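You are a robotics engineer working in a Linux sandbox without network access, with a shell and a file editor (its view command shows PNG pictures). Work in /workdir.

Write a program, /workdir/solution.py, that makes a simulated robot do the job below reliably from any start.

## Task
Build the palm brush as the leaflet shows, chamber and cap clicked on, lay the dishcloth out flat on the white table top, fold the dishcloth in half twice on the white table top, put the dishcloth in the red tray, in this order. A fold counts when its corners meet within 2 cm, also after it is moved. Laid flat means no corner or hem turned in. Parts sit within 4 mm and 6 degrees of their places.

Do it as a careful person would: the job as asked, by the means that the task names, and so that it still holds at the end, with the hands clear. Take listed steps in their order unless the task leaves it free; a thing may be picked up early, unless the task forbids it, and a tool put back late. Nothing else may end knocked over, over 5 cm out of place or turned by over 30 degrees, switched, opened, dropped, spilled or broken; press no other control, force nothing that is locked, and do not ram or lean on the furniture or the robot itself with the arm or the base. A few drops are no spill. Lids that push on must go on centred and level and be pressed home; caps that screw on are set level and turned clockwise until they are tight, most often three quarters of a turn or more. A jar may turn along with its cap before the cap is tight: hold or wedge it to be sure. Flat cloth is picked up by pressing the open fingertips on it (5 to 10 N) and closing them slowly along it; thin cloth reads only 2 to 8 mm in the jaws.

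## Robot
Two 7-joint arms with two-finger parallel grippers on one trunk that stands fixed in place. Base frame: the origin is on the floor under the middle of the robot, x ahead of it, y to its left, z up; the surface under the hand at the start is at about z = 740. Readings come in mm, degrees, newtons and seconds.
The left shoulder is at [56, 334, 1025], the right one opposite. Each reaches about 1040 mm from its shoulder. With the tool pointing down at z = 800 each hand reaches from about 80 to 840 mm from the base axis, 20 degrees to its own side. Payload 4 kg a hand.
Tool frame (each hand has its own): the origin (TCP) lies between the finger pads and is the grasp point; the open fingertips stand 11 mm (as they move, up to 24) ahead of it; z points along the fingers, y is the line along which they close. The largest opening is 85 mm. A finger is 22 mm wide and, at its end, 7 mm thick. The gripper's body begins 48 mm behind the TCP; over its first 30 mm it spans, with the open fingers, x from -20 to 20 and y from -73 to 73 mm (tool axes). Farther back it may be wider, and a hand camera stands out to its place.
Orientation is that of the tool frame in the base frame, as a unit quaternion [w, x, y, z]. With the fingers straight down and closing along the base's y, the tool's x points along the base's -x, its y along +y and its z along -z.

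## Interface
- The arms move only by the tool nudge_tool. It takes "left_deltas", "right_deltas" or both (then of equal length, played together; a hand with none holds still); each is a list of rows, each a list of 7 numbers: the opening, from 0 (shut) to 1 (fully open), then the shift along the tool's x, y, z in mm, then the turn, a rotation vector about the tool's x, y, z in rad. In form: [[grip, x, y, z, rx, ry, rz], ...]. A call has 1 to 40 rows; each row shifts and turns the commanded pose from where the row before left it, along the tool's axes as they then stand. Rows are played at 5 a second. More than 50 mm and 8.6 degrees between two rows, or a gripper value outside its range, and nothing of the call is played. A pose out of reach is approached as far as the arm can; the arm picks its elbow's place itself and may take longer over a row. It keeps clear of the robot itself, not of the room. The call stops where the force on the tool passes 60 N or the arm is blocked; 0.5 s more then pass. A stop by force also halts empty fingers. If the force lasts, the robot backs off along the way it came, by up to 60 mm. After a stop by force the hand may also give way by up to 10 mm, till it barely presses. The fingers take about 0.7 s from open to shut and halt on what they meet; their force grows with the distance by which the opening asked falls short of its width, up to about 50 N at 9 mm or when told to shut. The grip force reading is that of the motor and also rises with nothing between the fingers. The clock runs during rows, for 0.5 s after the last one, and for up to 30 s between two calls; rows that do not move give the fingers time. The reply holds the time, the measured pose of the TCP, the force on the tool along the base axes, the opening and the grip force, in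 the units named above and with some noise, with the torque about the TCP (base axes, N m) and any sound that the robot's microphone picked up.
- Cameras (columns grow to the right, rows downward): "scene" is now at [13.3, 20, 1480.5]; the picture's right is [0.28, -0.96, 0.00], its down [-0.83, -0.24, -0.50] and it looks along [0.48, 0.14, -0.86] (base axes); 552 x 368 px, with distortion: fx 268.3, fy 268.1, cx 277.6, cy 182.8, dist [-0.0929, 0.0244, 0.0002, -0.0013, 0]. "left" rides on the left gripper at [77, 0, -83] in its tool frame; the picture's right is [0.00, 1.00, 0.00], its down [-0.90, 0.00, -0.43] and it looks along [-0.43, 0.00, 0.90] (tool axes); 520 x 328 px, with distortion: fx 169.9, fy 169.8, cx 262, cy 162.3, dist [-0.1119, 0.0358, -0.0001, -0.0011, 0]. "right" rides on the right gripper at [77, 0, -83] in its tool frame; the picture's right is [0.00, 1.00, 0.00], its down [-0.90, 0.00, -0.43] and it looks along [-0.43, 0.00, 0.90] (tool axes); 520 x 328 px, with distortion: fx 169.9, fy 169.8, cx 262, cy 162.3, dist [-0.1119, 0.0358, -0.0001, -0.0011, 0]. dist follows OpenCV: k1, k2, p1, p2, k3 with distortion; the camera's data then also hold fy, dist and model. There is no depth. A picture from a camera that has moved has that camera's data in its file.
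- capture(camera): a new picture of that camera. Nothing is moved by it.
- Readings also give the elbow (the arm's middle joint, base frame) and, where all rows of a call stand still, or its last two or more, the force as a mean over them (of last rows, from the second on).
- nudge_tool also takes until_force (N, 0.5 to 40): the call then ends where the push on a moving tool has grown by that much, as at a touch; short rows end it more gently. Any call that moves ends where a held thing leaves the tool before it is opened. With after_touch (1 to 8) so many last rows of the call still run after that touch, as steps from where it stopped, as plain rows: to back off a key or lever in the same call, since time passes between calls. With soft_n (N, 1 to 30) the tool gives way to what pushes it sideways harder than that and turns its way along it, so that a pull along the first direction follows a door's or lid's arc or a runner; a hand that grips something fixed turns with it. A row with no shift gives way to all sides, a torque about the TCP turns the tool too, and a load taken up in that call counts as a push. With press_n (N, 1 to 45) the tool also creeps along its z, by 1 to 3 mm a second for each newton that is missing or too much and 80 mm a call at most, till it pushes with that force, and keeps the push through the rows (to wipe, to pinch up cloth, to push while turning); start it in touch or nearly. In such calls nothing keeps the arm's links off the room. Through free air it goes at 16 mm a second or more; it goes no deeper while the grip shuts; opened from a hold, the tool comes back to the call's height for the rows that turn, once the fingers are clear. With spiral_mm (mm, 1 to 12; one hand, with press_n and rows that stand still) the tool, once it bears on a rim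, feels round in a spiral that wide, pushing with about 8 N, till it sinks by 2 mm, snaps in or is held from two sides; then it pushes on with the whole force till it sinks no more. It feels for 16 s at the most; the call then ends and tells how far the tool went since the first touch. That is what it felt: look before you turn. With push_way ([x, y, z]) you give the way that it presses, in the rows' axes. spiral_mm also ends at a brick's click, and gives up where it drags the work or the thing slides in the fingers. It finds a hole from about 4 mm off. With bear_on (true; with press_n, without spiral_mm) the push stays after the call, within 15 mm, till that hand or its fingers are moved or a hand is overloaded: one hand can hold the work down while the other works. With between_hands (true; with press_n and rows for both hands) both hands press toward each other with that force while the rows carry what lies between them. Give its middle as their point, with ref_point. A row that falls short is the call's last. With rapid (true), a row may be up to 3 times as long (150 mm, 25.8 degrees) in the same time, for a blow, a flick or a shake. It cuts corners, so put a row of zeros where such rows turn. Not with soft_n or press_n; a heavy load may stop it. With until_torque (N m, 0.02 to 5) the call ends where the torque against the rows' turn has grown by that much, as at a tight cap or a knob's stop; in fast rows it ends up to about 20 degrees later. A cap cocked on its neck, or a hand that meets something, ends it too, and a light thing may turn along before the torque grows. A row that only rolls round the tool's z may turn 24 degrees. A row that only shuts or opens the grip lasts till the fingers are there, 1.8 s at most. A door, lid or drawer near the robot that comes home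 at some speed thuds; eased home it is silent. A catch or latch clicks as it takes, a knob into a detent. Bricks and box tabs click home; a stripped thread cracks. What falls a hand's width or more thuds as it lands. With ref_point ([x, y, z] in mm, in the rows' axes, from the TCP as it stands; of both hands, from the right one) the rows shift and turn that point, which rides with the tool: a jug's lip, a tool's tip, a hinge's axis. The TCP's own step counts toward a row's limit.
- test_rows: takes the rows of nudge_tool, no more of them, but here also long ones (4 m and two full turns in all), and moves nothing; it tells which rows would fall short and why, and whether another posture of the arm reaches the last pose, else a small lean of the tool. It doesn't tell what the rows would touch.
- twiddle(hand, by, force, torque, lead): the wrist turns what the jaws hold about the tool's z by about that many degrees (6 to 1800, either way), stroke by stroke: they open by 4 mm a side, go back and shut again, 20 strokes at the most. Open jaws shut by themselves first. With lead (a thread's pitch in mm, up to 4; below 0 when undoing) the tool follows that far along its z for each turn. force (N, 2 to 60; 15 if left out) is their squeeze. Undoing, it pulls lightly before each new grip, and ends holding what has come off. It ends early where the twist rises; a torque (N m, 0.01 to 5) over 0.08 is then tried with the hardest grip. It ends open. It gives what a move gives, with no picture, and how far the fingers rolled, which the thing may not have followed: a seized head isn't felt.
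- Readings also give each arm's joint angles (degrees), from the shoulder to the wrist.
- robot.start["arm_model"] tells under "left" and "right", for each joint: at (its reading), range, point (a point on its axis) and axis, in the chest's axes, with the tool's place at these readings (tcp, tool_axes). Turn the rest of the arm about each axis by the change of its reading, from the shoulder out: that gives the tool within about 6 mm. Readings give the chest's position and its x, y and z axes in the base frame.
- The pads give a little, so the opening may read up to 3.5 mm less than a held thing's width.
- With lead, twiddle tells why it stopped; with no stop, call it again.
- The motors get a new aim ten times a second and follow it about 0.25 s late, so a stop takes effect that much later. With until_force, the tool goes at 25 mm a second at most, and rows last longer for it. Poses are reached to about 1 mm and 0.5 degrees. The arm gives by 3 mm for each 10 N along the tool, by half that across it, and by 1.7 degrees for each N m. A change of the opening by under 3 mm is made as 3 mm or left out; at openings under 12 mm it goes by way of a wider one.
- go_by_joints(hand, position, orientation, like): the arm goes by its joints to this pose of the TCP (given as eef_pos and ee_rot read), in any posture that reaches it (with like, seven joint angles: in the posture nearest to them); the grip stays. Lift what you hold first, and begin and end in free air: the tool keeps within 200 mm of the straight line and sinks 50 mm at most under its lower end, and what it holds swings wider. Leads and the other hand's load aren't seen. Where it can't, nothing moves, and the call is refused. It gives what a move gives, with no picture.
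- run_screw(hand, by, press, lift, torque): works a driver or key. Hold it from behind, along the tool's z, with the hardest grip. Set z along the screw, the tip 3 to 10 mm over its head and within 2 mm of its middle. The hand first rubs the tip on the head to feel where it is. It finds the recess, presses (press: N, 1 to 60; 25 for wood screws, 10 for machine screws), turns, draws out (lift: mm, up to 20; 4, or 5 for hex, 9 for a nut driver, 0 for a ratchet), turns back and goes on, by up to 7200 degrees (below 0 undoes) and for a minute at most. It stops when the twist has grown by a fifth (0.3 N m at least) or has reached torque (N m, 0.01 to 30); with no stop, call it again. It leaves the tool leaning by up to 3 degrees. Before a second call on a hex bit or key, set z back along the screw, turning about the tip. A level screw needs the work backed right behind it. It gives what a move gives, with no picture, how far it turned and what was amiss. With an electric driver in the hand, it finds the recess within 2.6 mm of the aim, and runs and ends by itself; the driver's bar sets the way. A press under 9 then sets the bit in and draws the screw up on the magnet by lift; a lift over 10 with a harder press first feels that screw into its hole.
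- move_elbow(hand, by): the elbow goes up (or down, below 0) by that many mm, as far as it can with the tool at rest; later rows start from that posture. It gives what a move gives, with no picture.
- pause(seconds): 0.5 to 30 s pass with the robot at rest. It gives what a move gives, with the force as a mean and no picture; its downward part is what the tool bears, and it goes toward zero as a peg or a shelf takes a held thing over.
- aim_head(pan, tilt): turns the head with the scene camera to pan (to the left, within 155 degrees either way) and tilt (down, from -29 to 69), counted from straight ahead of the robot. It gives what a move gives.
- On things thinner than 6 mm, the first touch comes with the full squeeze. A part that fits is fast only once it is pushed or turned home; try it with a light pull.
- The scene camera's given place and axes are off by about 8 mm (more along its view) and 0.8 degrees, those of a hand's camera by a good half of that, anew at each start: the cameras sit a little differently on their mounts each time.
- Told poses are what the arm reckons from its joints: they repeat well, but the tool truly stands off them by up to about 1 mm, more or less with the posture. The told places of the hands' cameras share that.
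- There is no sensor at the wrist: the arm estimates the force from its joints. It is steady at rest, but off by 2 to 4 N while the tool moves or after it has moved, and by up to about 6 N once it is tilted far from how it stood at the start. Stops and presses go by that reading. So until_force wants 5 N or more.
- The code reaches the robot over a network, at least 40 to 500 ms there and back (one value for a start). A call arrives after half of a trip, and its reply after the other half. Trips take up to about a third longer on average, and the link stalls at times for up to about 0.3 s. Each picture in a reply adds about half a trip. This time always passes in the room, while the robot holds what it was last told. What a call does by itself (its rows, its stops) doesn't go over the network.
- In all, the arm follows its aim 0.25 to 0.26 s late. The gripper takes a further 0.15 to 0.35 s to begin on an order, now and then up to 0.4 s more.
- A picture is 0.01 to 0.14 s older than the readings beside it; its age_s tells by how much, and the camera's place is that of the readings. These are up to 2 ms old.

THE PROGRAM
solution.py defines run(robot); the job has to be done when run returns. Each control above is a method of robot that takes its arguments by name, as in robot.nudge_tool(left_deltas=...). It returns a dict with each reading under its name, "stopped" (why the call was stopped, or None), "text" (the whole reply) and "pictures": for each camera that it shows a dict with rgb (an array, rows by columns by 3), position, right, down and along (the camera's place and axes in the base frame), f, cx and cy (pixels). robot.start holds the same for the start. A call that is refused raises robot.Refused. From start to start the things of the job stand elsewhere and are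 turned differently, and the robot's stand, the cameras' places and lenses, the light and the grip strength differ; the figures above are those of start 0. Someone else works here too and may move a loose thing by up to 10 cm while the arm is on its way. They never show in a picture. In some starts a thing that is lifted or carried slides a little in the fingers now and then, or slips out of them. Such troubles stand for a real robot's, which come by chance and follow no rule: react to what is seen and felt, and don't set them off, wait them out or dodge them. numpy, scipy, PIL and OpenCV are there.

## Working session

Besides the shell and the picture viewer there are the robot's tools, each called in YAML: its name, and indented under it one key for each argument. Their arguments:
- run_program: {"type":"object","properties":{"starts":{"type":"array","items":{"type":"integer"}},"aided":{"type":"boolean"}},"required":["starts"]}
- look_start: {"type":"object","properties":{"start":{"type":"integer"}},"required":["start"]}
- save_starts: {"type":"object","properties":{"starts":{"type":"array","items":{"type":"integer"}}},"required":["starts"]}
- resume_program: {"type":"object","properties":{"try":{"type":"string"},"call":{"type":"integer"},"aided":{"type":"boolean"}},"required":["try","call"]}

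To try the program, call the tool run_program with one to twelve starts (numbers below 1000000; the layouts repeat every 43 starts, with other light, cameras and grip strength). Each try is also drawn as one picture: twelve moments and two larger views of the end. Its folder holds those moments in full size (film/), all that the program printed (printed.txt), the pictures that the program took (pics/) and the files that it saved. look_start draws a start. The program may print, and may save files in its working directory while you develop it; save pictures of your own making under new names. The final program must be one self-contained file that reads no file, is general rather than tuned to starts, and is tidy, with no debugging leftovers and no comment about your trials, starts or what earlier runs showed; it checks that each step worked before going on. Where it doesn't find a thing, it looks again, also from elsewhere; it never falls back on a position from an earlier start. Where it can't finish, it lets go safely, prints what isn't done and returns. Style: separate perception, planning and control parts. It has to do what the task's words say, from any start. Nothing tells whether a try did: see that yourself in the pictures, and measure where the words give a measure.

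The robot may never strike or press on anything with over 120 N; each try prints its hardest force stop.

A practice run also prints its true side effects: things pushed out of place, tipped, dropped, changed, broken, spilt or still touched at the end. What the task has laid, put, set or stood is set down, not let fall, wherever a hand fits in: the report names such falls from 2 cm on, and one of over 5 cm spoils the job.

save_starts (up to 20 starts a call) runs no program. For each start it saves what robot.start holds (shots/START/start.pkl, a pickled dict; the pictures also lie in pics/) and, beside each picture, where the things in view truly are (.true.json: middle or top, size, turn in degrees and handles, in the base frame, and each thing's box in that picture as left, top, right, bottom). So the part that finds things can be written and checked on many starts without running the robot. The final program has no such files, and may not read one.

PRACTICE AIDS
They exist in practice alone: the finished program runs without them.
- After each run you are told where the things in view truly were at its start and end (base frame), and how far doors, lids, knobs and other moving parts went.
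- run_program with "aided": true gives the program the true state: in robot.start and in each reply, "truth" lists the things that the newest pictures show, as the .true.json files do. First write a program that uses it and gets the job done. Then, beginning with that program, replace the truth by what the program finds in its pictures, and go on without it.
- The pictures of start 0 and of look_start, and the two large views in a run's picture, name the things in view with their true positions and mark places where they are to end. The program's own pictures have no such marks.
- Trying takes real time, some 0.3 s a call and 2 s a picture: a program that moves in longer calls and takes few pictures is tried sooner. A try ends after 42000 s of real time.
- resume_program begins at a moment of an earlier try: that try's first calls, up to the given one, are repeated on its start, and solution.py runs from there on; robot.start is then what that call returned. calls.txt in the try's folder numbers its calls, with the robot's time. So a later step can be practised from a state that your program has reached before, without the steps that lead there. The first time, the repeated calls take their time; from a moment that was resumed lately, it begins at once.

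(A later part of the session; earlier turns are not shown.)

```bash
cd /workdir && cat f/74_cloth.py f/80_run.py
```

```text
class ClothFolder:
    """Spreads the dishcloth, folds it twice and lays it in the tray."""

    def __init__(self, arms, lookout, brush):
        self.arms, self.lookout, self.brush, self.hands = arms, lookout, brush, ClothHands(arms)
        tray = lookout.search(find_tray, "tray")
        self.bench = Bench(persist("measure the table", self.measure_table, 3, arms.park), tray, brush)
        self.expected = None  # where the cloth should be
        self.lengths = None  # of the folded cloth's left and right sides
        self.folds = 0
        self.turns = 0  # quarter turns since the last fold
        self.draws = 0  # since the cloth was last lifted
        self.smoothed = self.squared = False  # likewise
        self.hangs = 0  # by anything but two open corners
        self.flaws = 0  # how often it has lain open but for a corner or two
        self.misses = 0  # of a hand that was to hang it
        self.nibbled = False  # whether the last grip on its folded end was too thin
        self.setbacks = 0  # how often the present step has gone wrong

    def work(self):
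        persist("slide the dishcloth", lambda: self.slide(self.locate()), 3, self.recover)
        self.finish()

    def finish(self):
        for _ in range(40):
            self.setbacks = 0
            if persist("go on with the dishcloth", self.advance, 5, self.recover):
                return
        raise Trouble("the dishcloth does not come to lie as it should")

    def advance(self):
        """Look at the cloth and do the step that it calls for; return whether it lies folded in the tray."""
        cloth = self.survey()
        step = self.next_step(cloth)
        if step:
            step(cloth)
        return step is None

    def next_step(self, cloth):
        frame, depths = cloth.frame(90), self.bench.tray.depths(cloth.outline)
        if np.mean(depths > 0) > 0.1:
            if self.folds == 2 and depths.min() > -4 and frame.fits((118, 180), (118, 180), 30):
                return None if self.smoothed else self.neaten
            return self.fetch
        if not self.smoothed and frame.fits((272, 312), (272, 312), 24) and cloth.area > 0.93 * CLOTH_SIDE ** 2:
            return self.smooth
        if frame.fits((281, 308), (281, 308), 14.5) and cloth.area > 0.955 * CLOTH_SIDE ** 2:
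            return self.fold_once if self.squared else self.square
        hidden = 45 if cloth.outline[:, 0].min() < self.bench.table.front + 6 else 0
        if self.folds == 1 and frame.fits((132, 165), (280 - hidden, 315), 25):
            return self.fold_again
        if self.folds == 2 and frame.fits((118, 180), (118 - hidden, 180), 30):
            return self.turn if self.turns < 2 else self.put_in_tray
        return self.spread

    # Looking

    def measure_table(self):
        rough = self.lookout.search(find_table, "table")
        self.arms.fly(survey_poses(np.array([rough.front + 70, rough.right + 140]), 900))
        table = refine_table([self.arms.look(hand) for hand in HANDS], rough)
        if table is None:
            raise Trouble("its edges are not to be seen")
        return table

    def update_tray(self):
        """Look for the tray without moving; return whether it stands where it stood."""
        old = self.bench.tray
        tray = find_tray(*map(self.arms.look, HANDS)) or find_tray(self.arms.look("scene"))
        if tray is None:
            raise Trouble("the tray is not to be seen")
        if norm(tray.centre - old.centre) < 10 and abs(wrap(tray.yaw - old.yaw, 90)) < 6:
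            return True
        self.bench = Bench(self.bench.table, tray, self.brush)
        return False

    def locate(self):
        return self.lookout.search(lambda view: find_cloth([view], self.bench.table, 3.0), "dishcloth")

    def survey(self):
        """Look at the cloth with both hands' cameras."""
        centre = self.locate().centre if self.expected is None else self.expected
        self.expected = None
        if any(map(self.arms.wound, HANDS)):
            self.arms.park()
        for z in (872, 900, 950):
            self.arms.fly(survey_poses(centre, z), over=872)
            self.arms.raise_elbows(22)
            cloth = find_cloth([self.arms.look(hand) for hand in HANDS], self.bench.table)
            if cloth and cloth.whole:
                self.expected = cloth.centre
                return cloth
            centre = (cloth or self.locate()).centre
        raise Trouble("the cloth is not wholly in view")

    def approach(self, poses, cloth):
        """Bring the open fingers down to the cloth and make sure that it still lies as it was seen."""
        self.arms.fly({hand: pose.raised(45) for hand, pose in poses.items()}, over=865)
        self.arms.move({hand: pose.raised(12) for hand, pose in poses.items()}, step=12.0)
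        self.confirm(cloth)

    def confirm(self, cloth):
        now = find_cloth([self.arms.look(hand) for hand in HANDS], self.bench.table)
        if now is None or cloth.likeness(now) < 0.3:
            raise Trouble("the cloth has been moved")

    # Spreading

    def slide(self, cloth):
        goal = plan_slide(cloth, self.bench)
        self.arms.fly({"left": parked("left")})
        pose = Pose.at_tip(at_height(cloth.centre, TABLE_Z + 14), -90, width=40.0)
        self.hands.drag(sliding({"right": reaching("right", pose)}, [goal - cloth.centre]))
        self.expected = goal + [40, 0]

    def spread(self, cloth):
        """Hang the cloth by two open corners. Where it has none, draw some out, or else hang it by what sticks out."""
        self.folds, flawed = 0, self.smoothed
        plans = plans_for_spreading(cloth, self.bench, 1 + self.setbacks, clean=True)
        if not plans:
            drawing = plan_drawing(cloth, self.bench) if self.draws < 2 else None
            if drawing:
                return self.draw_apart(cloth, *drawing)
            plans = plans_for_spreading(cloth, self.bench, 1 if self.smoothed else 1 + self.hangs % 3, clean=False)
            self.hangs += 1
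            flawed = flawed or cloth.area > 0.8 * CLOTH_SIDE ** 2
        if not plans:
            return self.slide(cloth) if self.hangs % 2 else self.fetch(cloth)
        self.flaws += flawed
        return self.turn_over(*plans[-1]) if flawed and self.flaws % 2 == 0 else self.hang(*plans[-1])

    def fetch(self, cloth):
        """Lift a cloth that lies badly, on the tray or in a tight heap, and draw it out on the free table."""
        if not self.update_tray():
            return
        pose = plan_fetch(cloth, self.bench)
        self.arms.park(["left"])
        self.arms.fly({"right": pose.raised(50)})
        self.hands.pinch({"right": pose}, 8)
        self.let_go(trail=True)

    def draw_apart(self, cloth, way, shift):
        self.draws += 1
        self.hands.drag(way)
        self.expected = cloth.centre + shift * 2 / 3

    def hang(self, pinches, hold, stroke=SPREADING):
        """Take the cloth up with both hands, let it hang and lay it out; return whether both hands got it."""
        arms, hands = self.arms, self.hands
        lay = plan_lay(hold, stroke, self.bench)
        arms.fly({hand: pose.raised(50) for hand, pose in pinches.items()}, over=865)
        hands.pinch(pinches, 9)
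        if len(hands.holding()) < 2:
            report("dishcloth: a hand missed it")
            self.misses += 1
            self.let_go(trail=self.misses % 3 == 0)
            return False
        arms.move({hand: reaching(hand, pose.spread(0).raised(110)) for hand, pose in pinches.items()}, step=20.0)
        hands.carry(replace(hold, middle=(hold.middle + lay.centre) / 2), lay)
        lay = hands.stretch(lay)
        hands.lay_down(lay)
        hands.unpinch({hand: unit(lay.hold.forward + toward(lay.hold.line) * SIDE[hand]) for hand in HANDS})
        self.draws, self.smoothed, self.squared = 0, False, False
        self.expected = lay.centre
        return True

    def turn_over(self, pinches, hold):
        """Lay the cloth on its other face, where a corner that stays folded under can be stroked open."""
        if self.hang(pinches, hold, TURNING_OVER):
            self.smooth_corners(self.survey().frame(90), NEAR if hold.way > 0 else FAR, DOG_EAR)

    def smooth(self, cloth):
        """Stroke the corners of the spread cloth flat."""
        self.smoothed = True
        for corners in (FAR, NEAR):
            self.smooth_corners(cloth.frame(90), corners, CURL)

    def square(self, cloth):
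        self.squared, way = True, plan_squaring(cloth.frame(90), self.bench)
        if way:
            self.hands.drag(way)

    def smooth_corners(self, frame, corners, stroke):
        """Stroke each hand's corner, one after the other unless there is room for both."""
        ways = {hand: frame.outward(index) for hand, index in corners.items()}
        poses = {hand: plan_smoothing(hand, frame.corners[index], ways[hand], stroke, self.bench)
                 for hand, index in corners.items()}
        poses = {hand: pose for hand, pose in poses.items() if pose}
        if len(poses) == 2 and gap_between(poses) > 20:
            return self.hands.smooth(poses, ways, stroke)
        for hand, pose in poses.items():
            self.arms.fly({OTHER[hand]: parked(OTHER[hand])})
            self.hands.smooth({hand: pose}, ways, stroke)

    # Folding

    def fold_once(self, cloth):
        """Take the flat cloth by the middles of two opposite hems, so that it hangs doubled, and lay it down."""
        hands, hold = self.hands, hold_across(cloth.frame(90))
        pinches, lay = hold.pinches(TABLE_Z + 8, 0, 40.0), plan_lay(hold, FIRST_FOLD, self.bench)
        self.approach(pinches, cloth)
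        hands.pinch(pinches, 8)
        hands.check()
        self.folds, self.expected = 1, lay.centre
        hands.carry(hold, lay)
        hands.lay_down(lay)
        hands.leave(lay)

    def take_near_end(self, cloth):
        """Take the folded cloth's near end if it lies ready, and return how it lay; else slide it that way."""
        frame, front = cloth.frame(90), self.bench.table.front
        if cloth.outline[:, 0].min() > front + 6 or self.lengths is None:
            self.lengths = frame.sides[[1, 3]]
        folded = Folded.seen(frame, self.lengths, front)
        slide = folded.slide(self.bench.lane)
        if slide:
            starts, ends = slide
            way = plan_presses(starts, ends, self.bench)
            if way and self.setbacks % 2 == 0:
                self.expected = cloth.centre + (ends - starts).mean(axis=0)
                self.hands.drag(way)
            else:
                self.reposition(frame, 0)
            return None
        folded = replace(folded, least_bite=DEEP_BITE) if self.nibbled else folded
        self.arms.raise_elbows(8)
        self.arms.fly(folded.entering()[0], over=865)
        self.confirm(cloth)
        self.nibbled = not self.hands.take_by_faces(folded, ONE_PLY if self.nibbled else ALL_PLIES[self.folds])
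        if self.nibbled:
            raise Trouble("a hand got too little of the cloth's end")
        return folded

    def fold_again(self, cloth):
        """Turn the near end of the doubled cloth over onto the far one."""
        folded = self.take_near_end(cloth)
        if folded:
            hold, target = folded.hold(), folded.fold_target()
            self.folds, self.turns, self.expected = 2, 0, target.ahead(-60).middle
            self.arms.move(*hold.flipping(target)[:3], step=15.0, turn=8.0)
            self.hands.check(HELD_PLIES[1])
            target = target.shifted(cloth.shift_at(folded.far[1] + [-22, 18], self.arms.look("right")))
            *arc, down = hold.flipping(target)[3:]
            self.arms.move(*arc, step=15.0, turn=8.0)
            self.arms.move(down, step=8.0)
            self.hands.put_down(target, ON_TABLE)

    def turn(self, cloth):
        """Turn the folded cloth by a quarter, to bring its corners toward the robot."""
        self.reposition(cloth.frame(90), -90)
        self.turns += 1

    def reposition(self, frame, turn):
        self.expected = np.array([self.bench.table.front + 85 + frame.sides.max() / 2, self.bench.lane])
        self.hands.drag(plan_turning(frame, self.expected, turn))

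    def put_in_tray(self, cloth):
        """Take the folded cloth by its open end, which keeps its corners together, and lay it in the tray."""
        folded, arms = self.take_near_end(cloth), self.arms
        if folded:
            hold, length = replace(folded.hold(), span=folded.hold().span - SLACK), folded.hanging_length()
            arms.move(*hold.lifting(length), step=15.0, turn=8.0)
            self.hands.check(HELD_PLIES[2])
            start, target = self.bring_to_tray(hold.ahead(80), length)
            self.expected, self.smoothed = target.middle, False
            arms.move(*start.landing(target), step=10.0, turn=8.0)
            self.hands.put_down(target.ahead(LANDED), IN_TRAY, turns=(["right"], ["left"]))  # the corners last

    def neaten(self, cloth):
        """Lay down any of the corners that stands up."""
        self.smoothed, frame = True, cloth.frame(90)
        outward = frame.outward(FAR["left"])
        pose = plan_smoothing("left", frame.corners[FAR["left"]], outward, SKIM, self.bench)
        if pose:
            self.arms.fly({"right": parked("right")})
            self.hands.pat("left", pose.tip_at(FOLDED_TOP_Z + 2), outward * SKIM.pull)

    def bring_to_tray(self, hold, length):
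        """Carry the hanging cloth up to the tray, wherever it stands now; return the holds before it and over it."""
        for _ in range(4):
            target = hold.over(self.bench.tray)
            start = target.before_edge(self.bench.table.front)
            self.arms.move(*hold.carrying(start, length), step=20.0)
            self.hands.check(HELD_PLIES[2])
            if self.update_tray():
                return start, target
            hold = start
        raise Trouble("the tray does not stay in its place")

    # Recovering

    def recover(self):
        self.setbacks += 1
        persist("let go of the dishcloth", self.let_go, 3, lambda: self.arms.rise(HANDS, 30))

    def let_go(self, trail=False):
        """Open the hands. If one has lifted the cloth, or is told to trail it, it first draws it out on the table."""
        arms = self.arms
        high = [hand for hand in self.hands.holding() if trail or arms.pose(hand).tip[2] > TABLE_Z + 60][-1:]
        free = [hand for hand in HANDS if hand not in high]
        with suppress(Trouble):
            arms.set_width(free, 35)
            arms.rise(free, 40)
        for hand in high:
            self.expected, self.folds = self.bench.middle, 0
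            self.draws, self.smoothed, self.squared = 0, False, False
            arms.park(free)
            self.hands.trail(hand, plan_trail(hand, self.bench))
STEPS = ("build the palm brush", "lay the dishcloth flat", "fold it twice", "put it in the tray")


def run(robot):
    arms, built, folder = Arms(robot), False, None
    try:
        lookout = Lookout(arms)
        for hand in HANDS:
            persist(f"calibrate the {hand} camera", lambda: lookout.calibrate(hand), 3, arms.park)
        builder = BrushBuilder(arms, lookout)
        builder.build()
        built = True
        folder = ClothFolder(arms, lookout, builder.place)
        folder.work()
        if builder.check():
            report("The job is done.")
    except Trouble as trouble:
        done = built + (folder.folds if folder else 0)
        report(f"Giving up: {trouble}. Not done: {', '.join(STEPS[done:])}.")
    with suppress(Trouble):
        arms.park()
```

```bash
cd /workdir && grep -n "SKIM\|FOLDED_TOP_Z\|DRAWN" solution.py; grep -n -B12 -A8 "^SKIM" solution.py; grep -n -A14 "def pat" solution.py; grep -n -A22 "def put_down" solution.py
```

```text
34:FOLDED_TOP_Z = TABLE_Z + 11  # of the cloth in the tray
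1000:SKIM = Smoothing(46, 0, 32, 0)
1262:DRAWN = np.array([-4.5, 11.0])  # from the far corners to where the near ones come to lie on them
1406:        left, right = self.points(self.lengths - self.overhangs + EDGE_GAP) + DRAWN
2417:        pose = plan_smoothing("left", frame.corners[FAR["left"]], outward, SKIM, self.bench)
2420:            self.hands.pat("left", pose.tip_at(FOLDED_TOP_Z + 2), outward * SKIM.pull)
988-@dataclass(frozen=True)
989-class Smoothing:
990-    """A stroke of one opening finger out over a corner, while the other finger pins the cloth."""
991-
992-    inset: float  # from the corner to where it starts
993-    length: float
994-    pull: float  # how far the pinning finger follows
995-    roll: float  # below 0, the stroking finger only skims the cloth
996-
997-
998-CURL = Smoothing(36, 50, 6, 0)
999-DOG_EAR = Smoothing(54, 66, 0, -1.5)
1000:SKIM = Smoothing(46, 0, 32, 0)
1001-
1002-
1003-@dataclass(frozen=True)
1004-class Stroke:
1005-    """The way of the fingertips as they lay the cloth down and leave it.
1006-
1007-    Its stops are (mm ahead of where they let go, height, forward lean).
1008-    """
282:    def patches(self, mask):
283-        """The connected patches of a mask, largest first."""
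284-        _, labels, stats, _ = cv2.connectedComponentsWithStats(mask.astype(np.uint8))
285-        order = 1 + np.argsort(-stats[1:, cv2.CC_STAT_AREA])
286-        return [labels == label for label in order[:8]]
287-
288-    def outline(self, patch):
289-        """The outer edge of a patch, anticlockwise, a point each millimetre."""
290-        fine = cv2.resize(cv2.GaussianBlur(patch.astype(np.float32), (0, 0), 0.8), None, fx=3, fy=3) > 0.45
291-        contours = cv2.findContours(fine.astype(np.uint8), cv2.RETR_EXTERNAL, cv2.CHAIN_APPROX_NONE)[0]
292-        points = gaussian_filter1d(self.place((max(contours, key=len)[:, 0] - 1) / 3), 3, axis=0, mode="wrap")
293-        if cv2.contourArea(points.astype(np.float32), oriented=True) < 0:
294-            points = points[::-1]
295-        run = np.cumsum(np.linalg.norm(points - np.roll(points, 1, axis=0), axis=1))
296-        return np.stack([np.interp(np.arange(run[-1]), run, axis, period=run[-1]) for axis in points.T], axis=1)
--
1786:    def pat(self, hand, pose, shift):
1787-        """Skim out over a corner without bearing on the cloth, which would drag it, then press the corner down."""
1788-        self.arms.fly({hand: pose.raised(40)}, over=865)
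1789-        self.arms.move({hand: pose}, {hand: pose.shifted(at_height(shift, 0.0))}, step=7.0)
1790-        self.arms.press([hand], 8, [0] * 7)
1791-        self.arms.rise([hand], 40)
1792-
1793-    def drag(self, way):
1794-        """Press on the cloth at the first stop and slide it along the table through the others."""
1795-        arms = self.arms
1796-        arms.fly({hand: reaching(hand, pose.tip_at(TABLE_Z + 75)) for hand, pose in way[0].items()}, over=865)
1797-        arms.move(way[0], step=12.0, within=40.0)
1798-        arms.press_along(way, 9)
1799-        arms.rise(way[0], 80)
1800-
1713:    def put_down(self, hold, way, turns=(HANDS,)):
1714-        """Let go of the end that was held by its faces, the hands of each turn together, and take them away."""
1715-        for hands in turns:
1716-            ajar, opened, *away = ({hand: stop[hand] for hand in hands} for stop in hold.leaving(way))
1717-            self.arms.move(ajar, opened)
1718-            self.arms.set_width(hands, 24)
1719-            self.arms.move(*away, step=8.0)
1720-        self.arms.travel(hold.poses(200, 135, way[-1][-1], 24, 50))
1721-        self.arms.park()
1722-
1723-    def holding(self, thickness=ONE_PLY):
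1724-        return [hand for hand in HANDS if self.arms.asked_width[hand] == 0 and self.arms.width(hand) >= thickness]
1725-
1726-    def check(self, thickness=ONE_PLY):
1727-        if len(self.holding(thickness)) < 2:
1728-            raise Trouble("a hand holds too little of the cloth")
1729-
1730-    def tension(self, line):
1731-        return float((self.arms.force("right") - self.arms.force("left"))[:2] @ toward(line)) / 2
1732-
1733-    def stretch(self, lay):
1734-        """Part the hands until the cloth between them is taut; return the lay with that span."""
1735-        slack = self.tension(lay.hold.line)
```

run_program:
  starts: [1081,1082]

```text
start 1081: the program ran to its end; ended at 76 s after 32 calls; force stops 0; side effects: none; picture: runs/184_start1081/film.png
truly, at the start (base frame, mm): drip dish middle [670.0, 124.0, 756.0], turned -28.0 degrees; drain grid middle [777.0, 288.0, 748.0], turned 8.0 degrees; bristle head middle [672.0, 340.0, 758.0], turned 23.0 degrees; soap chamber middle [653.0, 22.0, 759.0], turned -91.0 degrees; push cap middle [701.0, 224.0, 750.0], turned 121.0 degrees; dishcloth middle [645.0, -237.0, 761.0], its own corners [[599.0, -199.0, 741.0], [610.0, -298.0, 741.0], [732.0, -310.0, 741.0], [660.0, -114.0, 741.0]], 33% lying open; white table top top [710.0, 200.0, 740.0], turned 90.0 degrees; set tray top [446.0, 104.0, 744.0], turned -85.0 degrees; rose soap middle [470.0, 365.0, 749.0], turned -95.0 degrees; sandal soap middle [555.0, 365.0, 749.0], turned -81.0 degrees; red tray middle [446.0, 104.0, 754.0], turned -85.0 degrees; sampler box right front ear middle [432.0, 464.0, 741.0], turned to -0.0 degrees (shut 90.0, open 0.0); sampler box right side middle [522.0, 464.0, 741.0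], turned to -0.0 degrees (shut 90.0, open 0.0); sampler box right back ear middle [611.0, 464.0, 741.0], turned to 0.0 degrees (shut 90.0, open 0.0); sampler box right lid wing middle [698.0, 475.0, 741.0], turned to 0.0 degrees (shut 90.0, open 0.0); sampler box front wall middle [433.0, 570.0, 741.0], turned to -0.0 degrees (shut 90.0, open 0.0)
truly, at the end (base frame, mm): drip dish middle [670.0, 124.0, 756.0], turned -28.0 degrees; drain grid middle [777.0, 288.0, 748.0], turned 8.0 degrees; bristle head middle [672.0, 340.0, 758.0], turned 23.0 degrees; soap chamber middle [653.0, 22.0, 759.0], turned -91.0 degrees; push cap middle [701.0, 224.0, 750.0], turned 121.0 degrees; dishcloth middle [645.0, -237.0, 761.0], its own corners [[599.0, -199.0, 741.0], [610.0, -298.0, 741.0], [732.0, -310.0, 741.0], [660.0, -114.0, 741.0]], 33% lying open; white table top top [710.0, 200.0, 740.0], turned 90.0 degrees; set tray top [446.0, 104.0, 744.0], turned -85.0 degrees; sampler box wall top middle [405.0, 570.0, 741.0], turned to -0.0 degrees (shut 90.0, open 0.0); sampler box inner wall middle [377.0, 570.0, 741.0], turned to -0.0 degrees (shut 90.0, open 0.0); sampler box front wall middle [433.0, 570.0, 741.0], turned to -0.0 degrees (shut 90.0, open 0.0); sampler box left front ear middle [432.0, 676.0, 741.0], turned to -0.0 degrees (shut 90.0, open 0.0); sampler box middle [522.0, 570.0, 741.0], turned -90.0 degrees; sampler box right front ear middle [432.0, 464.0, 741.0], turned to -0.0 degrees (shut 90.0, open 0.0); sampler box left side middle [522.0, 676.0, 741.0], turned to -0.0 degrees (shut 90.0, open 0.0); lemon soap middle [430.0, 775.0, 749.0], turned -102.0 degrees
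truly, parts that move: sampler box right front ear turns from 90 (shut) to 0 (open) degrees: -0 at the start, -0 to -0 on the way, -0 at the end; sampler box right side turns from 90 (shut) to 0 (open) degrees: -0 at the start, -0 to -0 on the way, -0 at the end; sampler box right back ear turns from 90 (shut) to 0 (open) degrees: 0 at the start, 0 to 0 on the way, 0 at the end; sampler box right lid wing turns from 90 (shut) to 0 (open) degrees: 0 at the start, 0 to 0 on the way, 0 at the end; sampler box front wall turns from 90 (shut) to 0 (open) degrees: -0 at the start, -0 to -0 on the way, -0 at the end; sampler box inner wall turns from 90 (shut) to 0 (open) degrees: -0 at the start, -0 to -0 on the way, -0 at the end; sampler box wall top turns from 90 (shut) to 0 (open) degrees: -0 at the start, -0 to -0 on the way, -0 at the end; sampler box left front ear turns from 90 (shut) to 0 (open) degrees: -0 at the start, -0 to -0 on the way, -0 at the end
calibrate the left camera: the pictures of the tray do not agree
calibrate the left camera: the pictures of the tray do not agree
calibrate the left camera: the pictures of the tray do not agree
Giving up: could not calibrate the left camera. Not done: build the palm brush, lay the dishcloth flat, fold it twice, put it in the tray.

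start 1082: the program ran to its end; ended at 674 s after 327 calls; force stops 0; side effects: none; picture: runs/184_start1082/film.png
truly, at the start (base frame, mm): drip dish middle [537.0, -63.0, 756.0], turned 146.0 degrees; drain grid middle [649.0, 302.0, 748.0], turned -134.0 degrees; bristle head middle [510.0, 210.0, 758.0], turned 90.0 degrees; soap chamber middle [589.0, 201.0, 759.0], turned -138.0 degrees; push cap middle [681.0, 70.0, 750.0], turned 1.0 degrees; dishcloth middle [611.0, -288.0, 758.0], its own corners [[567.0, -252.0, 741.0], [554.0, -343.0, 741.0], [673.0, -333.0, 741.0], [633.0, -177.0, 741.0]], 30% lying open; white table top top [610.0, 150.0, 740.0], turned 90.0 degrees; set tray top [343.0, 69.0, 744.0], turned -90.0 degrees; sandal soap middle [455.0, 315.0, 749.0], turned -81.0 degrees; rose soap middle [370.0, 315.0, 749.0], turned -95.0 degrees; sampler box right side middle [422.0, 414.0, 741.0], turned to -0.0 degrees (shut 90.0, open 0.0); sampler box right back ear middle [511.0, 414.0, 741.0], turned to 0.0 degrees (shut 90.0, open 0.0); sampler box right front ear middle [332.0, 414.0, 741.0], turned to -0.0 degrees (shut 90.0, open 0.0); sampler box right lid wing middle [598.0, 425.0, 741.0], turned to 0.0 degrees (shut 90.0, open 0.0); red tray middle [343.0, 69.0, 754.0], turned -90.0 degrees; sampler box middle [422.0, 520.0, 741.0], turned -90.0 degrees
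truly, at the end (base frame, mm): drip dish middle [538.0, -63.0, 756.0], turned 146.0 degrees; bristle head middle [538.0, -64.0, 782.0], turned 65.0 degrees; soap chamber middle [538.0, -64.0, 812.0], turned -165.0 degrees; push cap middle [538.0, -64.0, 835.0], turned -8.0 degrees; dishcloth middle [347.0, 59.0, 748.0], its own corners [[414.0, 128.0, 751.0], [419.0, 129.0, 745.0], [418.0, 128.0, 748.0], [415.0, 128.0, 750.0]], 26% lying open; white table top top [610.0, 150.0, 740.0], turned 90.0 degrees; set tray top [343.0, 69.0, 744.0], turned -90.0 degrees; sampler box left side middle [422.0, 626.0, 741.0], turned to -0.0 degrees (shut 90.0, open 0.0); sampler box left front ear middle [332.0, 626.0, 741.0], turned to -0.0 degrees (shut 90.0, open 0.0); sampler box middle [422.0, 520.0, 741.0], turned -90.0 degrees; sampler box front wall middle [333.0, 520.0, 741.0], turned to -0.0 degrees (shut 90.0, open 0.0); neem soap middle [415.0, 725.0, 749.0], turned -88.0 degrees; sampler box wall top middle [305.0, 520.0, 741.0], turned to -0.0 degrees (shut 90.0, open 0.0); sampler box left back ear middle [511.0, 626.0, 741.0], turned to 0.0 degrees (shut 90.0, open 0.0); lemon soap middle [330.0, 725.0, 749.0], turned -102.0 degrees; sampler box inner wall middle [277.0, 520.0, 741.0], turned to -0.0 degrees (shut 90.0, open 0.0)
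truly, parts that move: sampler box right side turns from 90 (shut) to 0 (open) degrees: -0 at the start, -0 to -0 on the way, -0 at the end; sampler box right back ear turns from 90 (shut) to 0 (open) degrees: 0 at the start, 0 to 0 on the way, 0 at the end; sampler box right front ear turns from 90 (shut) to 0 (open) degrees: -0 at the start, -0 to -0 on the way, -0 at the end; sampler box right lid wing turns from 90 (shut) to 0 (open) degrees: 0 at the start, 0 to 0 on the way, 0 at the end; sampler box left side turns from 90 (shut) to 0 (open) degrees: -0 at the start, -0 to -0 on the way, -0 at the end; sampler box left front ear turns from 90 (shut) to 0 (open) degrees: -0 at the start, -0 to -0 on the way, -0 at the end; sampler box front wall turns from 90 (shut) to 0 (open) degrees: -0 at the start, -0 to -0 on the way, -0 at the end; sampler box wall top turns from 90 (shut) to 0 (open) degrees: -0 at the start, -0 to -0 on the way, -0 at the end
The drain grid is in place.
The bristle head is in place.
The soap chamber is in place.
fit the push cap: the fingers missed the push cap
The push cap is in place.
check the brush: the brush stood 2.6 mm off the middle
The job is done.
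```

```bash
cd /workdir; cat f/25_tray.py; cat f/70_job.py; ls runs/184_start1081/pics | head -60; cat runs/184_start1081/calls.txt | cut -c1-150
```

```text
@dataclass(frozen=True)
class Tray:
    centre: np.ndarray
    yaw: float  # of its longer sides

    @property
    def axes(self):
        return np.array([toward(self.yaw), toward(self.yaw + 90)])

    @property
    def corners(self):
        signs = np.array([[1, 1], [-1, 1], [-1, -1], [1, -1]])
        return self.centre + signs * np.array(TRAY_SIZE) / 2 @ self.axes

    def depths(self, points):
        """How far inside the rim these points lie."""
        return np.mean(TRAY_SIZE) / 2 - np.abs((points - self.centre) @ self.axes.T).max(axis=1)

    def rim(self):
        """Points along the outside of the rim, and the way out at each."""
        points, outward = [], []
        for a, b in zip(self.corners, np.roll(self.corners, -1, axis=0)):
            points += list(np.linspace(a, b, 21)[2:-2])
            outward += [-left_of(unit(b - a))] * 17
        return at_height(points, TRAY_RIM_Z), at_height(outward, 0.0)


def find_tray(*views):
    """The tray as roughly as its red patch tells, or None."""
    tops = [TopView(view, TRAY_RIM_Z - 6, (150, -450), (800, 500), 3.0) for view in views]
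    top, red = tops[0], np.any([(top.red > 0.6) & (top.blue > -0.3) & top.seen for top in tops], axis=0)
    for patch in top.patches(red):
        centre, size, angle = cv2.minAreaRect(cv2.findNonZero(patch.astype(np.uint8)))
        if all(abs(side * top.cell - np.mean(TRAY_SIZE)) < 30 for side in size):
            return Tray(top.place(centre), 90 - angle)
    return None


def fit_tray(views, rough):
    """Fit the tray's rim, and with it the camera's mount error, to pictures of one camera.

    Returns the tray, the mount error and the typical misfit in mm.
    """
    def rim_pixels(tray, reach):
        found = [find_edges(view, view.tints[..., 0], *tray.rim(), reach) for view in views]
        return [(pixels[contrast > 0.3], contrast > 0.3) for pixels, contrast in found]

    def misfits(guess, edges):
        points, outward = Tray(guess[:2], guess[2]).rim()
        parts = [(guess[:2] - rough.centre) * 0.02, guess[3:4] * 0.3, guess[4:7] * 0.15, guess[7:] * 1.5]
        for view, (pixels, good) in zip(views, edges):
            view.correct(guess[4:])
            if good.any():
                off = ((view.on_plane(pixels, TRAY_RIM_Z) - points[good, :2]) * outward[good, :2]).sum(1)
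                parts.append(off - guess[3] * (view.position[2] - TRAY_RIM_Z) / view.focal[0])
        return np.concatenate(parts)

    results = []
    for quarter in (0, 90):
        guess = np.array([*rough.centre, rough.yaw + quarter, *np.zeros(7)])
        for reach in (28.0, 10.0, 7.0):
            for view in views:
                view.correct(guess[4:])
            edges = rim_pixels(Tray(guess[:2], guess[2]), reach)
            guess = least_squares(misfits, guess, args=(edges,), loss="soft_l1", f_scale=0.5,
                                  max_nfev=15).x
        left = np.abs(misfits(guess, edges)[9:])
        shown = sum(view.shows(view.project(Tray(guess[:2], guess[2]).rim()[0])).sum() for view in views)
        misfit = float(np.percentile(left, 90)) if len(left) > max(0.85 * shown, 30) else math.inf
        results.append((Tray(guess[:2], guess[2]), guess[4:], misfit))
    return min(results, key=lambda result: result[2])
# ======================================================================================
# The job
# ======================================================================================

def report(text):
    print(text)


def persist(what, step, tries, recover):
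    """Do a step, recovering and starting it anew when it goes wrong."""
    for _ in range(tries):
        try:
            return step()
        except Trouble as trouble:
            report(f"{what}: {trouble}")
        with suppress(Trouble):
            recover()
    raise Trouble(f"could not {what}")


class Lookout:
    """Takes the pictures that tell where things are."""

    def __init__(self, arms):
        self.arms = arms
        self.last = None  # the latest overview and the count of calls when it was taken
        self.letdowns = 0  # how often a thing has lately not been where it was seen
        arms.park()
        arms.call("aim_head", pan=0, tilt=56)

    def overview(self):
        """The whole table from the head, with both hands out of the way."""
        if self.last is None or self.last[1] != self.arms.calls:
            self.arms.park()
            self.last = self.arms.look("scene"), self.arms.calls
        return self.last[0]

    def from_high(self, hand, place):
        """A picture straight down at a place, from above the leaflets' tops."""
        yaw = heading(place - SHOULDER[hand][:2]) + SIDE[hand] * 170
        self.arms.fly({hand: camera_above(hand, place, 1020, yaw, FULL_OPEN)})
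        return self.arms.look(hand)

    def search(self, find, what):
        """Find something from the head or with a hand from high above; the head comes last when it has misled."""
        sights = [partial(self.from_high, hand, np.array([x, SIDE[hand] * y]))
                  for hand in HANDS for x, y in ((620.0, 120.0), (400.0, 250.0))]
        sights.insert(len(sights) if self.letdowns % 4 >= 2 else 0, self.overview)
        for sight in sights:
            found = find(sight())
            self.arms.park()
            if found is not None:
                return found
        raise Trouble(f"the {what} is not to be seen")

    def locate(self, part, base, avoid=()):
        """The rough place of a part. A second look tells a far one from its drawing on a leaflet."""
        avoid = list(avoid)
        for _ in range(4):
            place = self.search(lambda view: find_part(view, part, base=base, avoid=avoid), part.name)
            if place[0] < LEAFLET_FOOT + 40:
                return place
            view = self.from_high(nearer_hand(place), place - [40, 0])
            if find_part(view, part, (place - 14, place + 14), base) is not None:
                return place
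            avoid.append(place)
        raise Trouble(f"the {part.name} is not to be seen")

    def calibrate(self, hand):
        """Learn how the hand's camera sits on its mount from four pictures of the tray, and set the head's by it."""
        rough, views = self.search(find_tray, "tray"), []
        for turn, z in ((45, 990), (135, 900), (225, 900), (315, 990)):
            yaw = heading(rough.centre - SHOULDER[hand][:2]) + SIDE[hand] * turn
            self.arms.fly({hand: camera_above(hand, rough.centre - toward(yaw) * 45, z, yaw, FULL_OPEN)})
            views.append(self.arms.look(hand))
        seen = find_tray(*views) or rough
        tray, error, misfit = fit_tray(views, seen)
        if misfit > 1.2 or norm(tray.centre - seen.centre) > 25:
            raise Trouble("the pictures of the tray do not agree")
        self.arms.mount_error[hand] = error
        view = self.overview()
        again = find_tray(view)
        if again is not None and norm(again.centre - rough.centre) < 8:
            self.arms.mount_error["scene"][:3] += at_height(tray.centre - again.centre, 0.0) @ view.told_axes
            self.last = None
000_left.json
000_left.png
000_right.json
000_right.png
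000_scene.json
000_scene.png
004_scene.json
004_scene.png
006_left.json
006_left.png
009_left.json
009_left.png
012_left.json
012_left.png
014_left.json
014_left.png
017_scene.json
017_scene.png
019_left.json
019_left.png
022_left.json
022_left.png
025_left.json
025_left.png
027_left.json
027_left.png
030_scene.json
030_scene.png
032_left.json
032_left.png
035_left.json
035_left.png
038_left.json
038_left.png
040_left.json
040_left.png
1 4.9 s nudge_tool
2 6.4 s aim_head
3 6.7 s capture
4 11.7 s nudge_tool
5 12.0 s capture
6 15.8 s nudge_tool
7 16.1 s capture
8 19.9 s nudge_tool
9 20.2 s capture
10 24.0 s nudge_tool
11 24.4 s capture
12 29.7 s nudge_tool
13 30.0 s capture
14 35.0 s nudge_tool
15 35.3 s capture
16 39.1 s nudge_tool
17 39.4 s capture
18 43.2 s nudge_tool
19 43.6 s capture
20 47.4 s nudge_tool
21 47.7 s capture
22 53.0 s nudge_tool
23 53.3 s capture
24 58.3 s nudge_tool
25 58.6 s capture
26 62.4 s nudge_tool
27 62.8 s capture
28 66.6 s nudge_tool
29 66.9 s capture
30 70.7 s nudge_tool
31 71.0 s capture
32 76.2 s nudge_tool
```

```bash
cd /workdir && cat f/20_view.py; ls tools
```

```text
# ======================================================================================
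# Perception
# ======================================================================================

class View:
    """A picture with the place of its camera; tool is the pose of the hand that carries it."""

    def __init__(self, picture, mount_error, tool=None):
        self.rgb = np.asarray(picture["rgb"], np.float32)
        self.focal = np.array([picture["f"], picture.get("fy", picture["f"])], float)
        self.centre = np.array([picture["cx"], picture["cy"]], float)
        self.distortion = np.array(picture.get("dist", np.zeros(5)), float)
        self.told_position = np.array(picture["position"], float)
        told = np.array([picture["right"], picture["down"], picture["along"]], float).T
        self.told_axes = Rotation.from_matrix(told).as_matrix()
        self.correct(mount_error)
        self.last_row = self._gripper_rows(tool)
        self.tints = self._tints()

    def _gripper_rows(self, tool):
        """For each column, the row where the gripper may begin."""
        rows, columns = self.rgb.shape[:2]
        if tool is None:
            return np.full(columns, rows - 2.0)
        half, tip = tool.width / 2, finger_reach(tool.width) + 5
        outline = np.array([[22, -100, -50], [15, -half - 16, tip], [15, half + 16, tip], [22, 100, -50],
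                            [15, 5 - half, tip], [15, half - 5, tip], [22, 0, -38]])
        u, v = self.project(tool.tcp + outline @ tool.axes.T).T
        last = np.interp(np.arange(columns), u[:4], v[:4], left=rows, right=rows)
        last[int(u[4]):int(u[5])] = v[6]
        return np.minimum(last, rows - 2.0)

    def _tints(self):
        """Per pixel: red and blue against green, and lightness; logarithms, 0 on the table."""
        red, green, blue = np.moveaxis(np.log(cv2.GaussianBlur(self.rgb, (0, 0), 0.7) + 4), -1, 0)
        tints = np.dstack([red - green, blue - green, green])
        pixels = self.project(at_height(grid_of(*WORK_AREA, 12.0), TABLE_Z))
        table = self.sample(pixels, tints)[self.shows(pixels)]
        table = table[np.abs(table[:, :2]).max(axis=1) < 0.22]
        if len(table) < 10:
            return tints - [0, 0, np.percentile(green, 90)]
        return tints - np.median(table[table[:, 2] >= np.median(table[:, 2])], axis=0)

    def correct(self, mount_error):
        """Apply the camera's error on its mount: a shift and a turn, in its own axes."""
        self.position = self.told_position + self.told_axes @ mount_error[:3]
        self.axes = self.told_axes @ turning(mount_error[3:])

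    def project(self, points):
        """Pixels (column, row) of points; far outside the picture for those out of view."""
        local = (np.asarray(points, float) - self.position) @ self.axes
        depth = np.maximum(local[..., 2], 1e-3)
        x, y = np.clip(local[..., 0] / depth, -4, 4), np.clip(local[..., 1] / depth, -4, 4)
        k1, k2, p1, p2, k3 = self.distortion
        r2 = x * x + y * y
        gain = 1 + r2 * (k1 + r2 * (k2 + r2 * k3))
        bent = np.stack([x * gain + 2 * p1 * x * y + p2 * (r2 + 2 * x * x),
                         y * gain + 2 * p2 * x * y + p1 * (r2 + 2 * y * y)], axis=-1)
        return bent * self.focal + self.centre

    def on_plane(self, pixels, z):
        """Where the rays through these pixels meet the level plane at height z."""
        bent = (np.asarray(pixels, float).reshape(-1, 1, 2) - self.centre) / self.focal
        stop = (cv2.TERM_CRITERIA_COUNT, 25, 0)
        flat = cv2.undistortPointsIter(bent, np.eye(3), self.distortion, None, None, stop)
        rays = at_height(flat[:, 0], 1.0) @ self.axes.T
        return self.position[:2] + rays[:, :2] * ((z - self.position[2]) / rays[:, 2:])

    def sample(self, pixels, image=None):
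        pixels = np.asarray(pixels, np.float32)
        return cv2.remap(self.rgb if image is None else image, pixels[..., 0], pixels[..., 1],
                         cv2.INTER_LINEAR, borderMode=cv2.BORDER_REPLICATE)

    def shows(self, pixels):
        """Which pixels lie in the picture and clear of the gripper."""
        u, v = pixels[..., 0], pixels[..., 1]
        column = np.clip(u, 0, len(self.last_row) - 1).astype(int)
        return (u > 1) & (u < len(self.last_row) - 2) & (v > 1) & (v < self.last_row[column])


class TopView:
    """A picture redrawn as a map of the level plane at height z."""

    def __init__(self, view, z, low, high, cell):
        self.cell = cell
        self.places = grid_of(low, high, cell)
        pixels = view.project(at_height(self.places, z))
        self.seen = view.shows(pixels)
        self.tints = view.sample(pixels, view.tints)
        self.red, self.blue, self.light = np.moveaxis(self.tints, -1, 0)

    def place(self, cells):
        """Places of cells given in OpenCV's order."""
        return self.places[0, 0] + np.asarray(cells, float)[..., ::-1] * self.cell

    def read(self, values, places):
        """The values of a map at these places."""
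        rows, columns = np.moveaxis((places - self.places[0, 0]) / self.cell, -1, 0).astype(np.float32)
        return cv2.remap(values.astype(np.float32), columns, rows, cv2.INTER_LINEAR)

    def ring_mean(self, values, inner, outer):
        """For each cell, the mean of the values from inner to outer mm around it."""
        count = int(outer / self.cell) + 1
        radii = np.linalg.norm(grid_of([-count] * 2, [count + 1] * 2, 1), axis=-1) * self.cell
        ring = ((radii >= inner) & (radii <= outer)).astype(np.float32)
        seen = self.seen.astype(np.float32)
        weight = np.maximum(cv2.filter2D(seen, -1, ring), 0.7 * ring.sum())
        return cv2.filter2D(values.astype(np.float32) * seen, -1, ring) / weight

    def patches(self, mask):
        """The connected patches of a mask, largest first."""
        _, labels, stats, _ = cv2.connectedComponentsWithStats(mask.astype(np.uint8))
        order = 1 + np.argsort(-stats[1:, cv2.CC_STAT_AREA])
        return [labels == label for label in order[:8]]

    def outline(self, patch):
        """The outer edge of a patch, anticlockwise, a point each millimetre."""
        fine = cv2.resize(cv2.GaussianBlur(patch.astype(np.float32), (0, 0), 0.8), None, fx=3, fy=3) > 0.45
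        contours = cv2.findContours(fine.astype(np.uint8), cv2.RETR_EXTERNAL, cv2.CHAIN_APPROX_NONE)[0]
        points = gaussian_filter1d(self.place((max(contours, key=len)[:, 0] - 1) / 3), 3, axis=0, mode="wrap")
        if cv2.contourArea(points.astype(np.float32), oriented=True) < 0:
            points = points[::-1]
        run = np.cumsum(np.linalg.norm(points - np.roll(points, 1, axis=0), axis=1))
        return np.stack([np.interp(np.arange(run[-1]), run, axis, period=run[-1]) for axis in points.T], axis=1)

    def shape(self, operation, mask, size):
        """Open, close, grow or shrink a mask with a disc of this diameter."""
        cells = 2 * int(size / self.cell / 2) + 1
        disc = cv2.getStructuringElement(cv2.MORPH_ELLIPSE, (cells, cells))
        return cv2.morphologyEx(mask.astype(np.uint8), operation, disc).astype(bool)


def ramp(values, low, high):
    """0 at low, 1 at high, and level beyond them."""
    return np.clip((values - low) / (high - low), 0, 1)


def find_edges(view, image, points, outward, reach):
    """Along outward through each point: the pixel where the image falls most, and by how much."""
    offsets = np.linspace(-reach, reach, 49)
    pixels = view.project(points[:, None] + offsets[None, :, None] * outward[:, None])
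    profiles = cv2.GaussianBlur(view.sample(pixels, image.astype(np.float32)), (9, 1), 1.5)
    falls = profiles[:, :-2] - profiles[:, 2:]
    peaks = np.maximum(falls - 0.6 * falls.max(axis=1, keepdims=True), 0)
    peaks *= np.abs(np.arange(47) - falls.argmax(axis=1)[:, None]) < 12
    steps = (peaks * offsets[1:-1]).sum(axis=1) / np.maximum(peaks.sum(axis=1), 1e-9)
    contrast = np.where(peaks > 0, falls, 0).sum(axis=1) * view.shows(pixels).all(axis=1) / 2
    return view.project(points + steps[:, None] * outward), contrast
armcheck.py
bench.py
bias.py
cl1.py
cl2.py
close.py
cones.py
cq.py
cz.py
det.py
dr.py
ed.py
eg.py
f1.py
f2.py
f3.py
fin.py
fw.py
hang.py
hv.py
judge.py
kin.py
kinds.py
lg
lib.py
m.py
montage.py
pk
plancheck.py
rl.py
rv.py
seq.py
sh.py
sl.py
sm
spread.py
stages.py
sv.py
tail.py
truth.py
```

```bash
cd /workdir && cat tools/lib.py | head -60; python - <<'P'
from PIL import Image
n=['004_scene','006_left','009_left','012_left','014_left','000_right']
ims=[Image.open(f'runs/184_start1081/pics/{k}.png') for k in n]
W=Image.new('RGB',(552*3,368*2))
for i,m in enumerate(ims): W.paste(m,((i%3)*552,(i//3)*368))
W.save('v/a.png')
P
cat runs/184_start1081/pics/006_left.json; grep -n -A16 "def look" f/60_control.py; ls -d runs/*/pics | wc -l
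```

```text
import glob,pickle,sys,numpy as np,cv2,math
exec('\n'.join(open(f).read() for f in sorted(glob.glob('/workdir/f/*.py'))))
class _T: pass
def load(f,err=None):
    d=pickle.load(open(f,'rb')); c=d['cam']; t=None
    if err is None: err=d.get('err',np.zeros(6))
    if c!='scene':
        t=_T(); t.tcp=np.array(d['read'][c+'_eef_pos']); t.axes=tool_axes(d['read'],c); t.width=d['read'][c+'_grip_width']
    v=View(d['pic'],err,t); v.truth=d['truth']; v.cam=c; v.file=f; v.read=d['read']; v.tool=t; return v
np.set_printoptions(precision=2,suppress=True,linewidth=150)
def G(p): return sorted(glob.glob('/workdir/runs/'+p))
def sheet(ims,cols,scale=1,out='/workdir/v/a.png'):
    h=max(i.shape[0] for i in ims); w=max(i.shape[1] for i in ims); rows=-(-len(ims)//cols)
    S=np.zeros((rows*h,cols*w,3),np.uint8)
    for k,i in enumerate(ims):
        i=np.clip(i,0,255).astype(np.uint8)
        if i.ndim==2: i=np.dstack([i]*3)
        S[k//cols*h:k//cols*h+i.shape[0],k%cols*w:k%cols*w+i.shape[1]]=i
    cv2.imwrite(out,cv2.resize(S[:,:,::-1],None,fx=scale,fy=scale,interpolation=cv2.INTER_AREA if scale<1 else cv2.INTER_CUBIC))
def crop(v,P,r,z=3):
    u=v.project(np.array(P,float)); im=cv2.getRectSubPix(v.rgb,(2*r,2*r),(float(u[0]),float(u[1]))); return cv2.resize(im,None,fx=z,fy=z,interpolation=cv2.INTER_CUBIC)
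def surveys(d):
    """pairs of consecutive left/right views with the cloth, of a run folder"""
    out=[]
    for f in sorted(glob.glob(d+'/v*_left.pkl')):
        n=int(f[-12:-9]); g=f[:-12]+'%03d_right.pkl'%(n+1)
        import os
        if os.path.exists(g): out.append((f,g))
    return out
def cloth_picture(pair,r=200,cell=1.25,draw=None,c=None):
    vs=[load(f) for f in pair]; t=vs[1].truth['dishcloth']; c=np.array(t['centre'][:2]) if c is None else c
    g=grid_of(c-r,c+r,cell)[::-1,::-1]; acc=0; ws=0
    for v in vs:
        px=v.project(at_height(g,741.)); w=v.shows(px)*np.exp(-np.linalg.norm(g-v.position[:2],axis=-1)/15)+1e-30
        acc=acc+v.sample(px)*w[...,None]; ws=ws+w
    im=np.ascontiguousarray(np.clip(acc/ws[...,None],0,255).astype(np.uint8))
    P=lambda p:(int(round((c[1]+r-p[1])/cell-1)),int(round((c[0]+r-p[0])/cell-1)))
    for k,p in enumerate(t['own_corners']):
        cv2.circle(im,P(p),2,(255,0,0),-1); cv2.putText(im,str(k),(P(p)[0]+4,P(p)[1]),0,.4,(255,0,0))
    cv2.putText(im,pair[0].split('/')[-2]+' '+pair[0][-13:-9]+' %.2f'%t['lies_open'],(3,12),0,.4,(0,0,0))
    if draw: draw(im,P,vs)
    return im
def outline_draw(im,P,vs):
    c=find_cloth(vs,Table(215,-640))
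    if c is None: return
    for p in c.outline[::4]: cv2.circle(im,P(p),0,(255,255,0),-1)
    for k in c.extremes():
        cv2.line(im,P(k.place),P(k.place+k.outward*(5+25*k.quality)),(0,255,0),1)
    for m,w,(a,b) in corner_pairs(c)[:1]: cv2.line(im,P(a.place),P(b.place),(255,0,255),1)
def frame_draw(im,P,vs):
    c=find_cloth(vs,Table(215,-640))
    if c is None: return
    for p in c.outline[::5]: cv2.circle(im,P(p),0,(255,255,0),-1)
    for k in c.frame(90).corners: cv2.circle(im,P(k),1,(0,255,0),-1)
def pair(d,n): return (f'/workdir/runs/{d}/v{n-1:03d}_left.pkl',f'/workdir/runs/{d}/v{n:03d}_right.pkl')
{"position": [411.3, 93.0, 1084.5], "right": [-0.2619, 0.9651, 0.0012], "down": [0.8717, 0.236, 0.4295], "along": [0.4142, 0.1135, -0.9031], "f": 169.9, "cx": 262.0, "cy": 162.3, "fy": 169.8, "dist": [-0.1119, 0.0358, -0.0001, -0.0011, 0], "model": "radial", "age_s": 0.041}48:    def look(self, camera):
49-        reply = self.call("capture", camera=camera)
50-        tool = None if camera == "scene" else self.pose(camera).opened(self.width(camera))
51-        return View(reply["pictures"][camera], self.mount_error[camera], tool)
52-
53-    # Moves
54-
55-    @staticmethod
56-    def _row(before, after):
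57-        shift = before.axes.T @ (after.tcp - before.tcp)
58-        turn = Rotation.from_matrix(before.axes.T @ after.axes).as_rotvec()
59-        return [float(x) for x in (np.clip(after.width / FULL_OPEN, 0, 1), *shift, *turn)]
60-
61-    def _steps(self, way, step, turn):
62-        """Cut a way, a list of {hand: pose}, into the poses of single rows."""
63-        now = {hand: self.pose(hand) for hand in HANDS if any(hand in stop for stop in way)}
64-        steps = [now]
167
```

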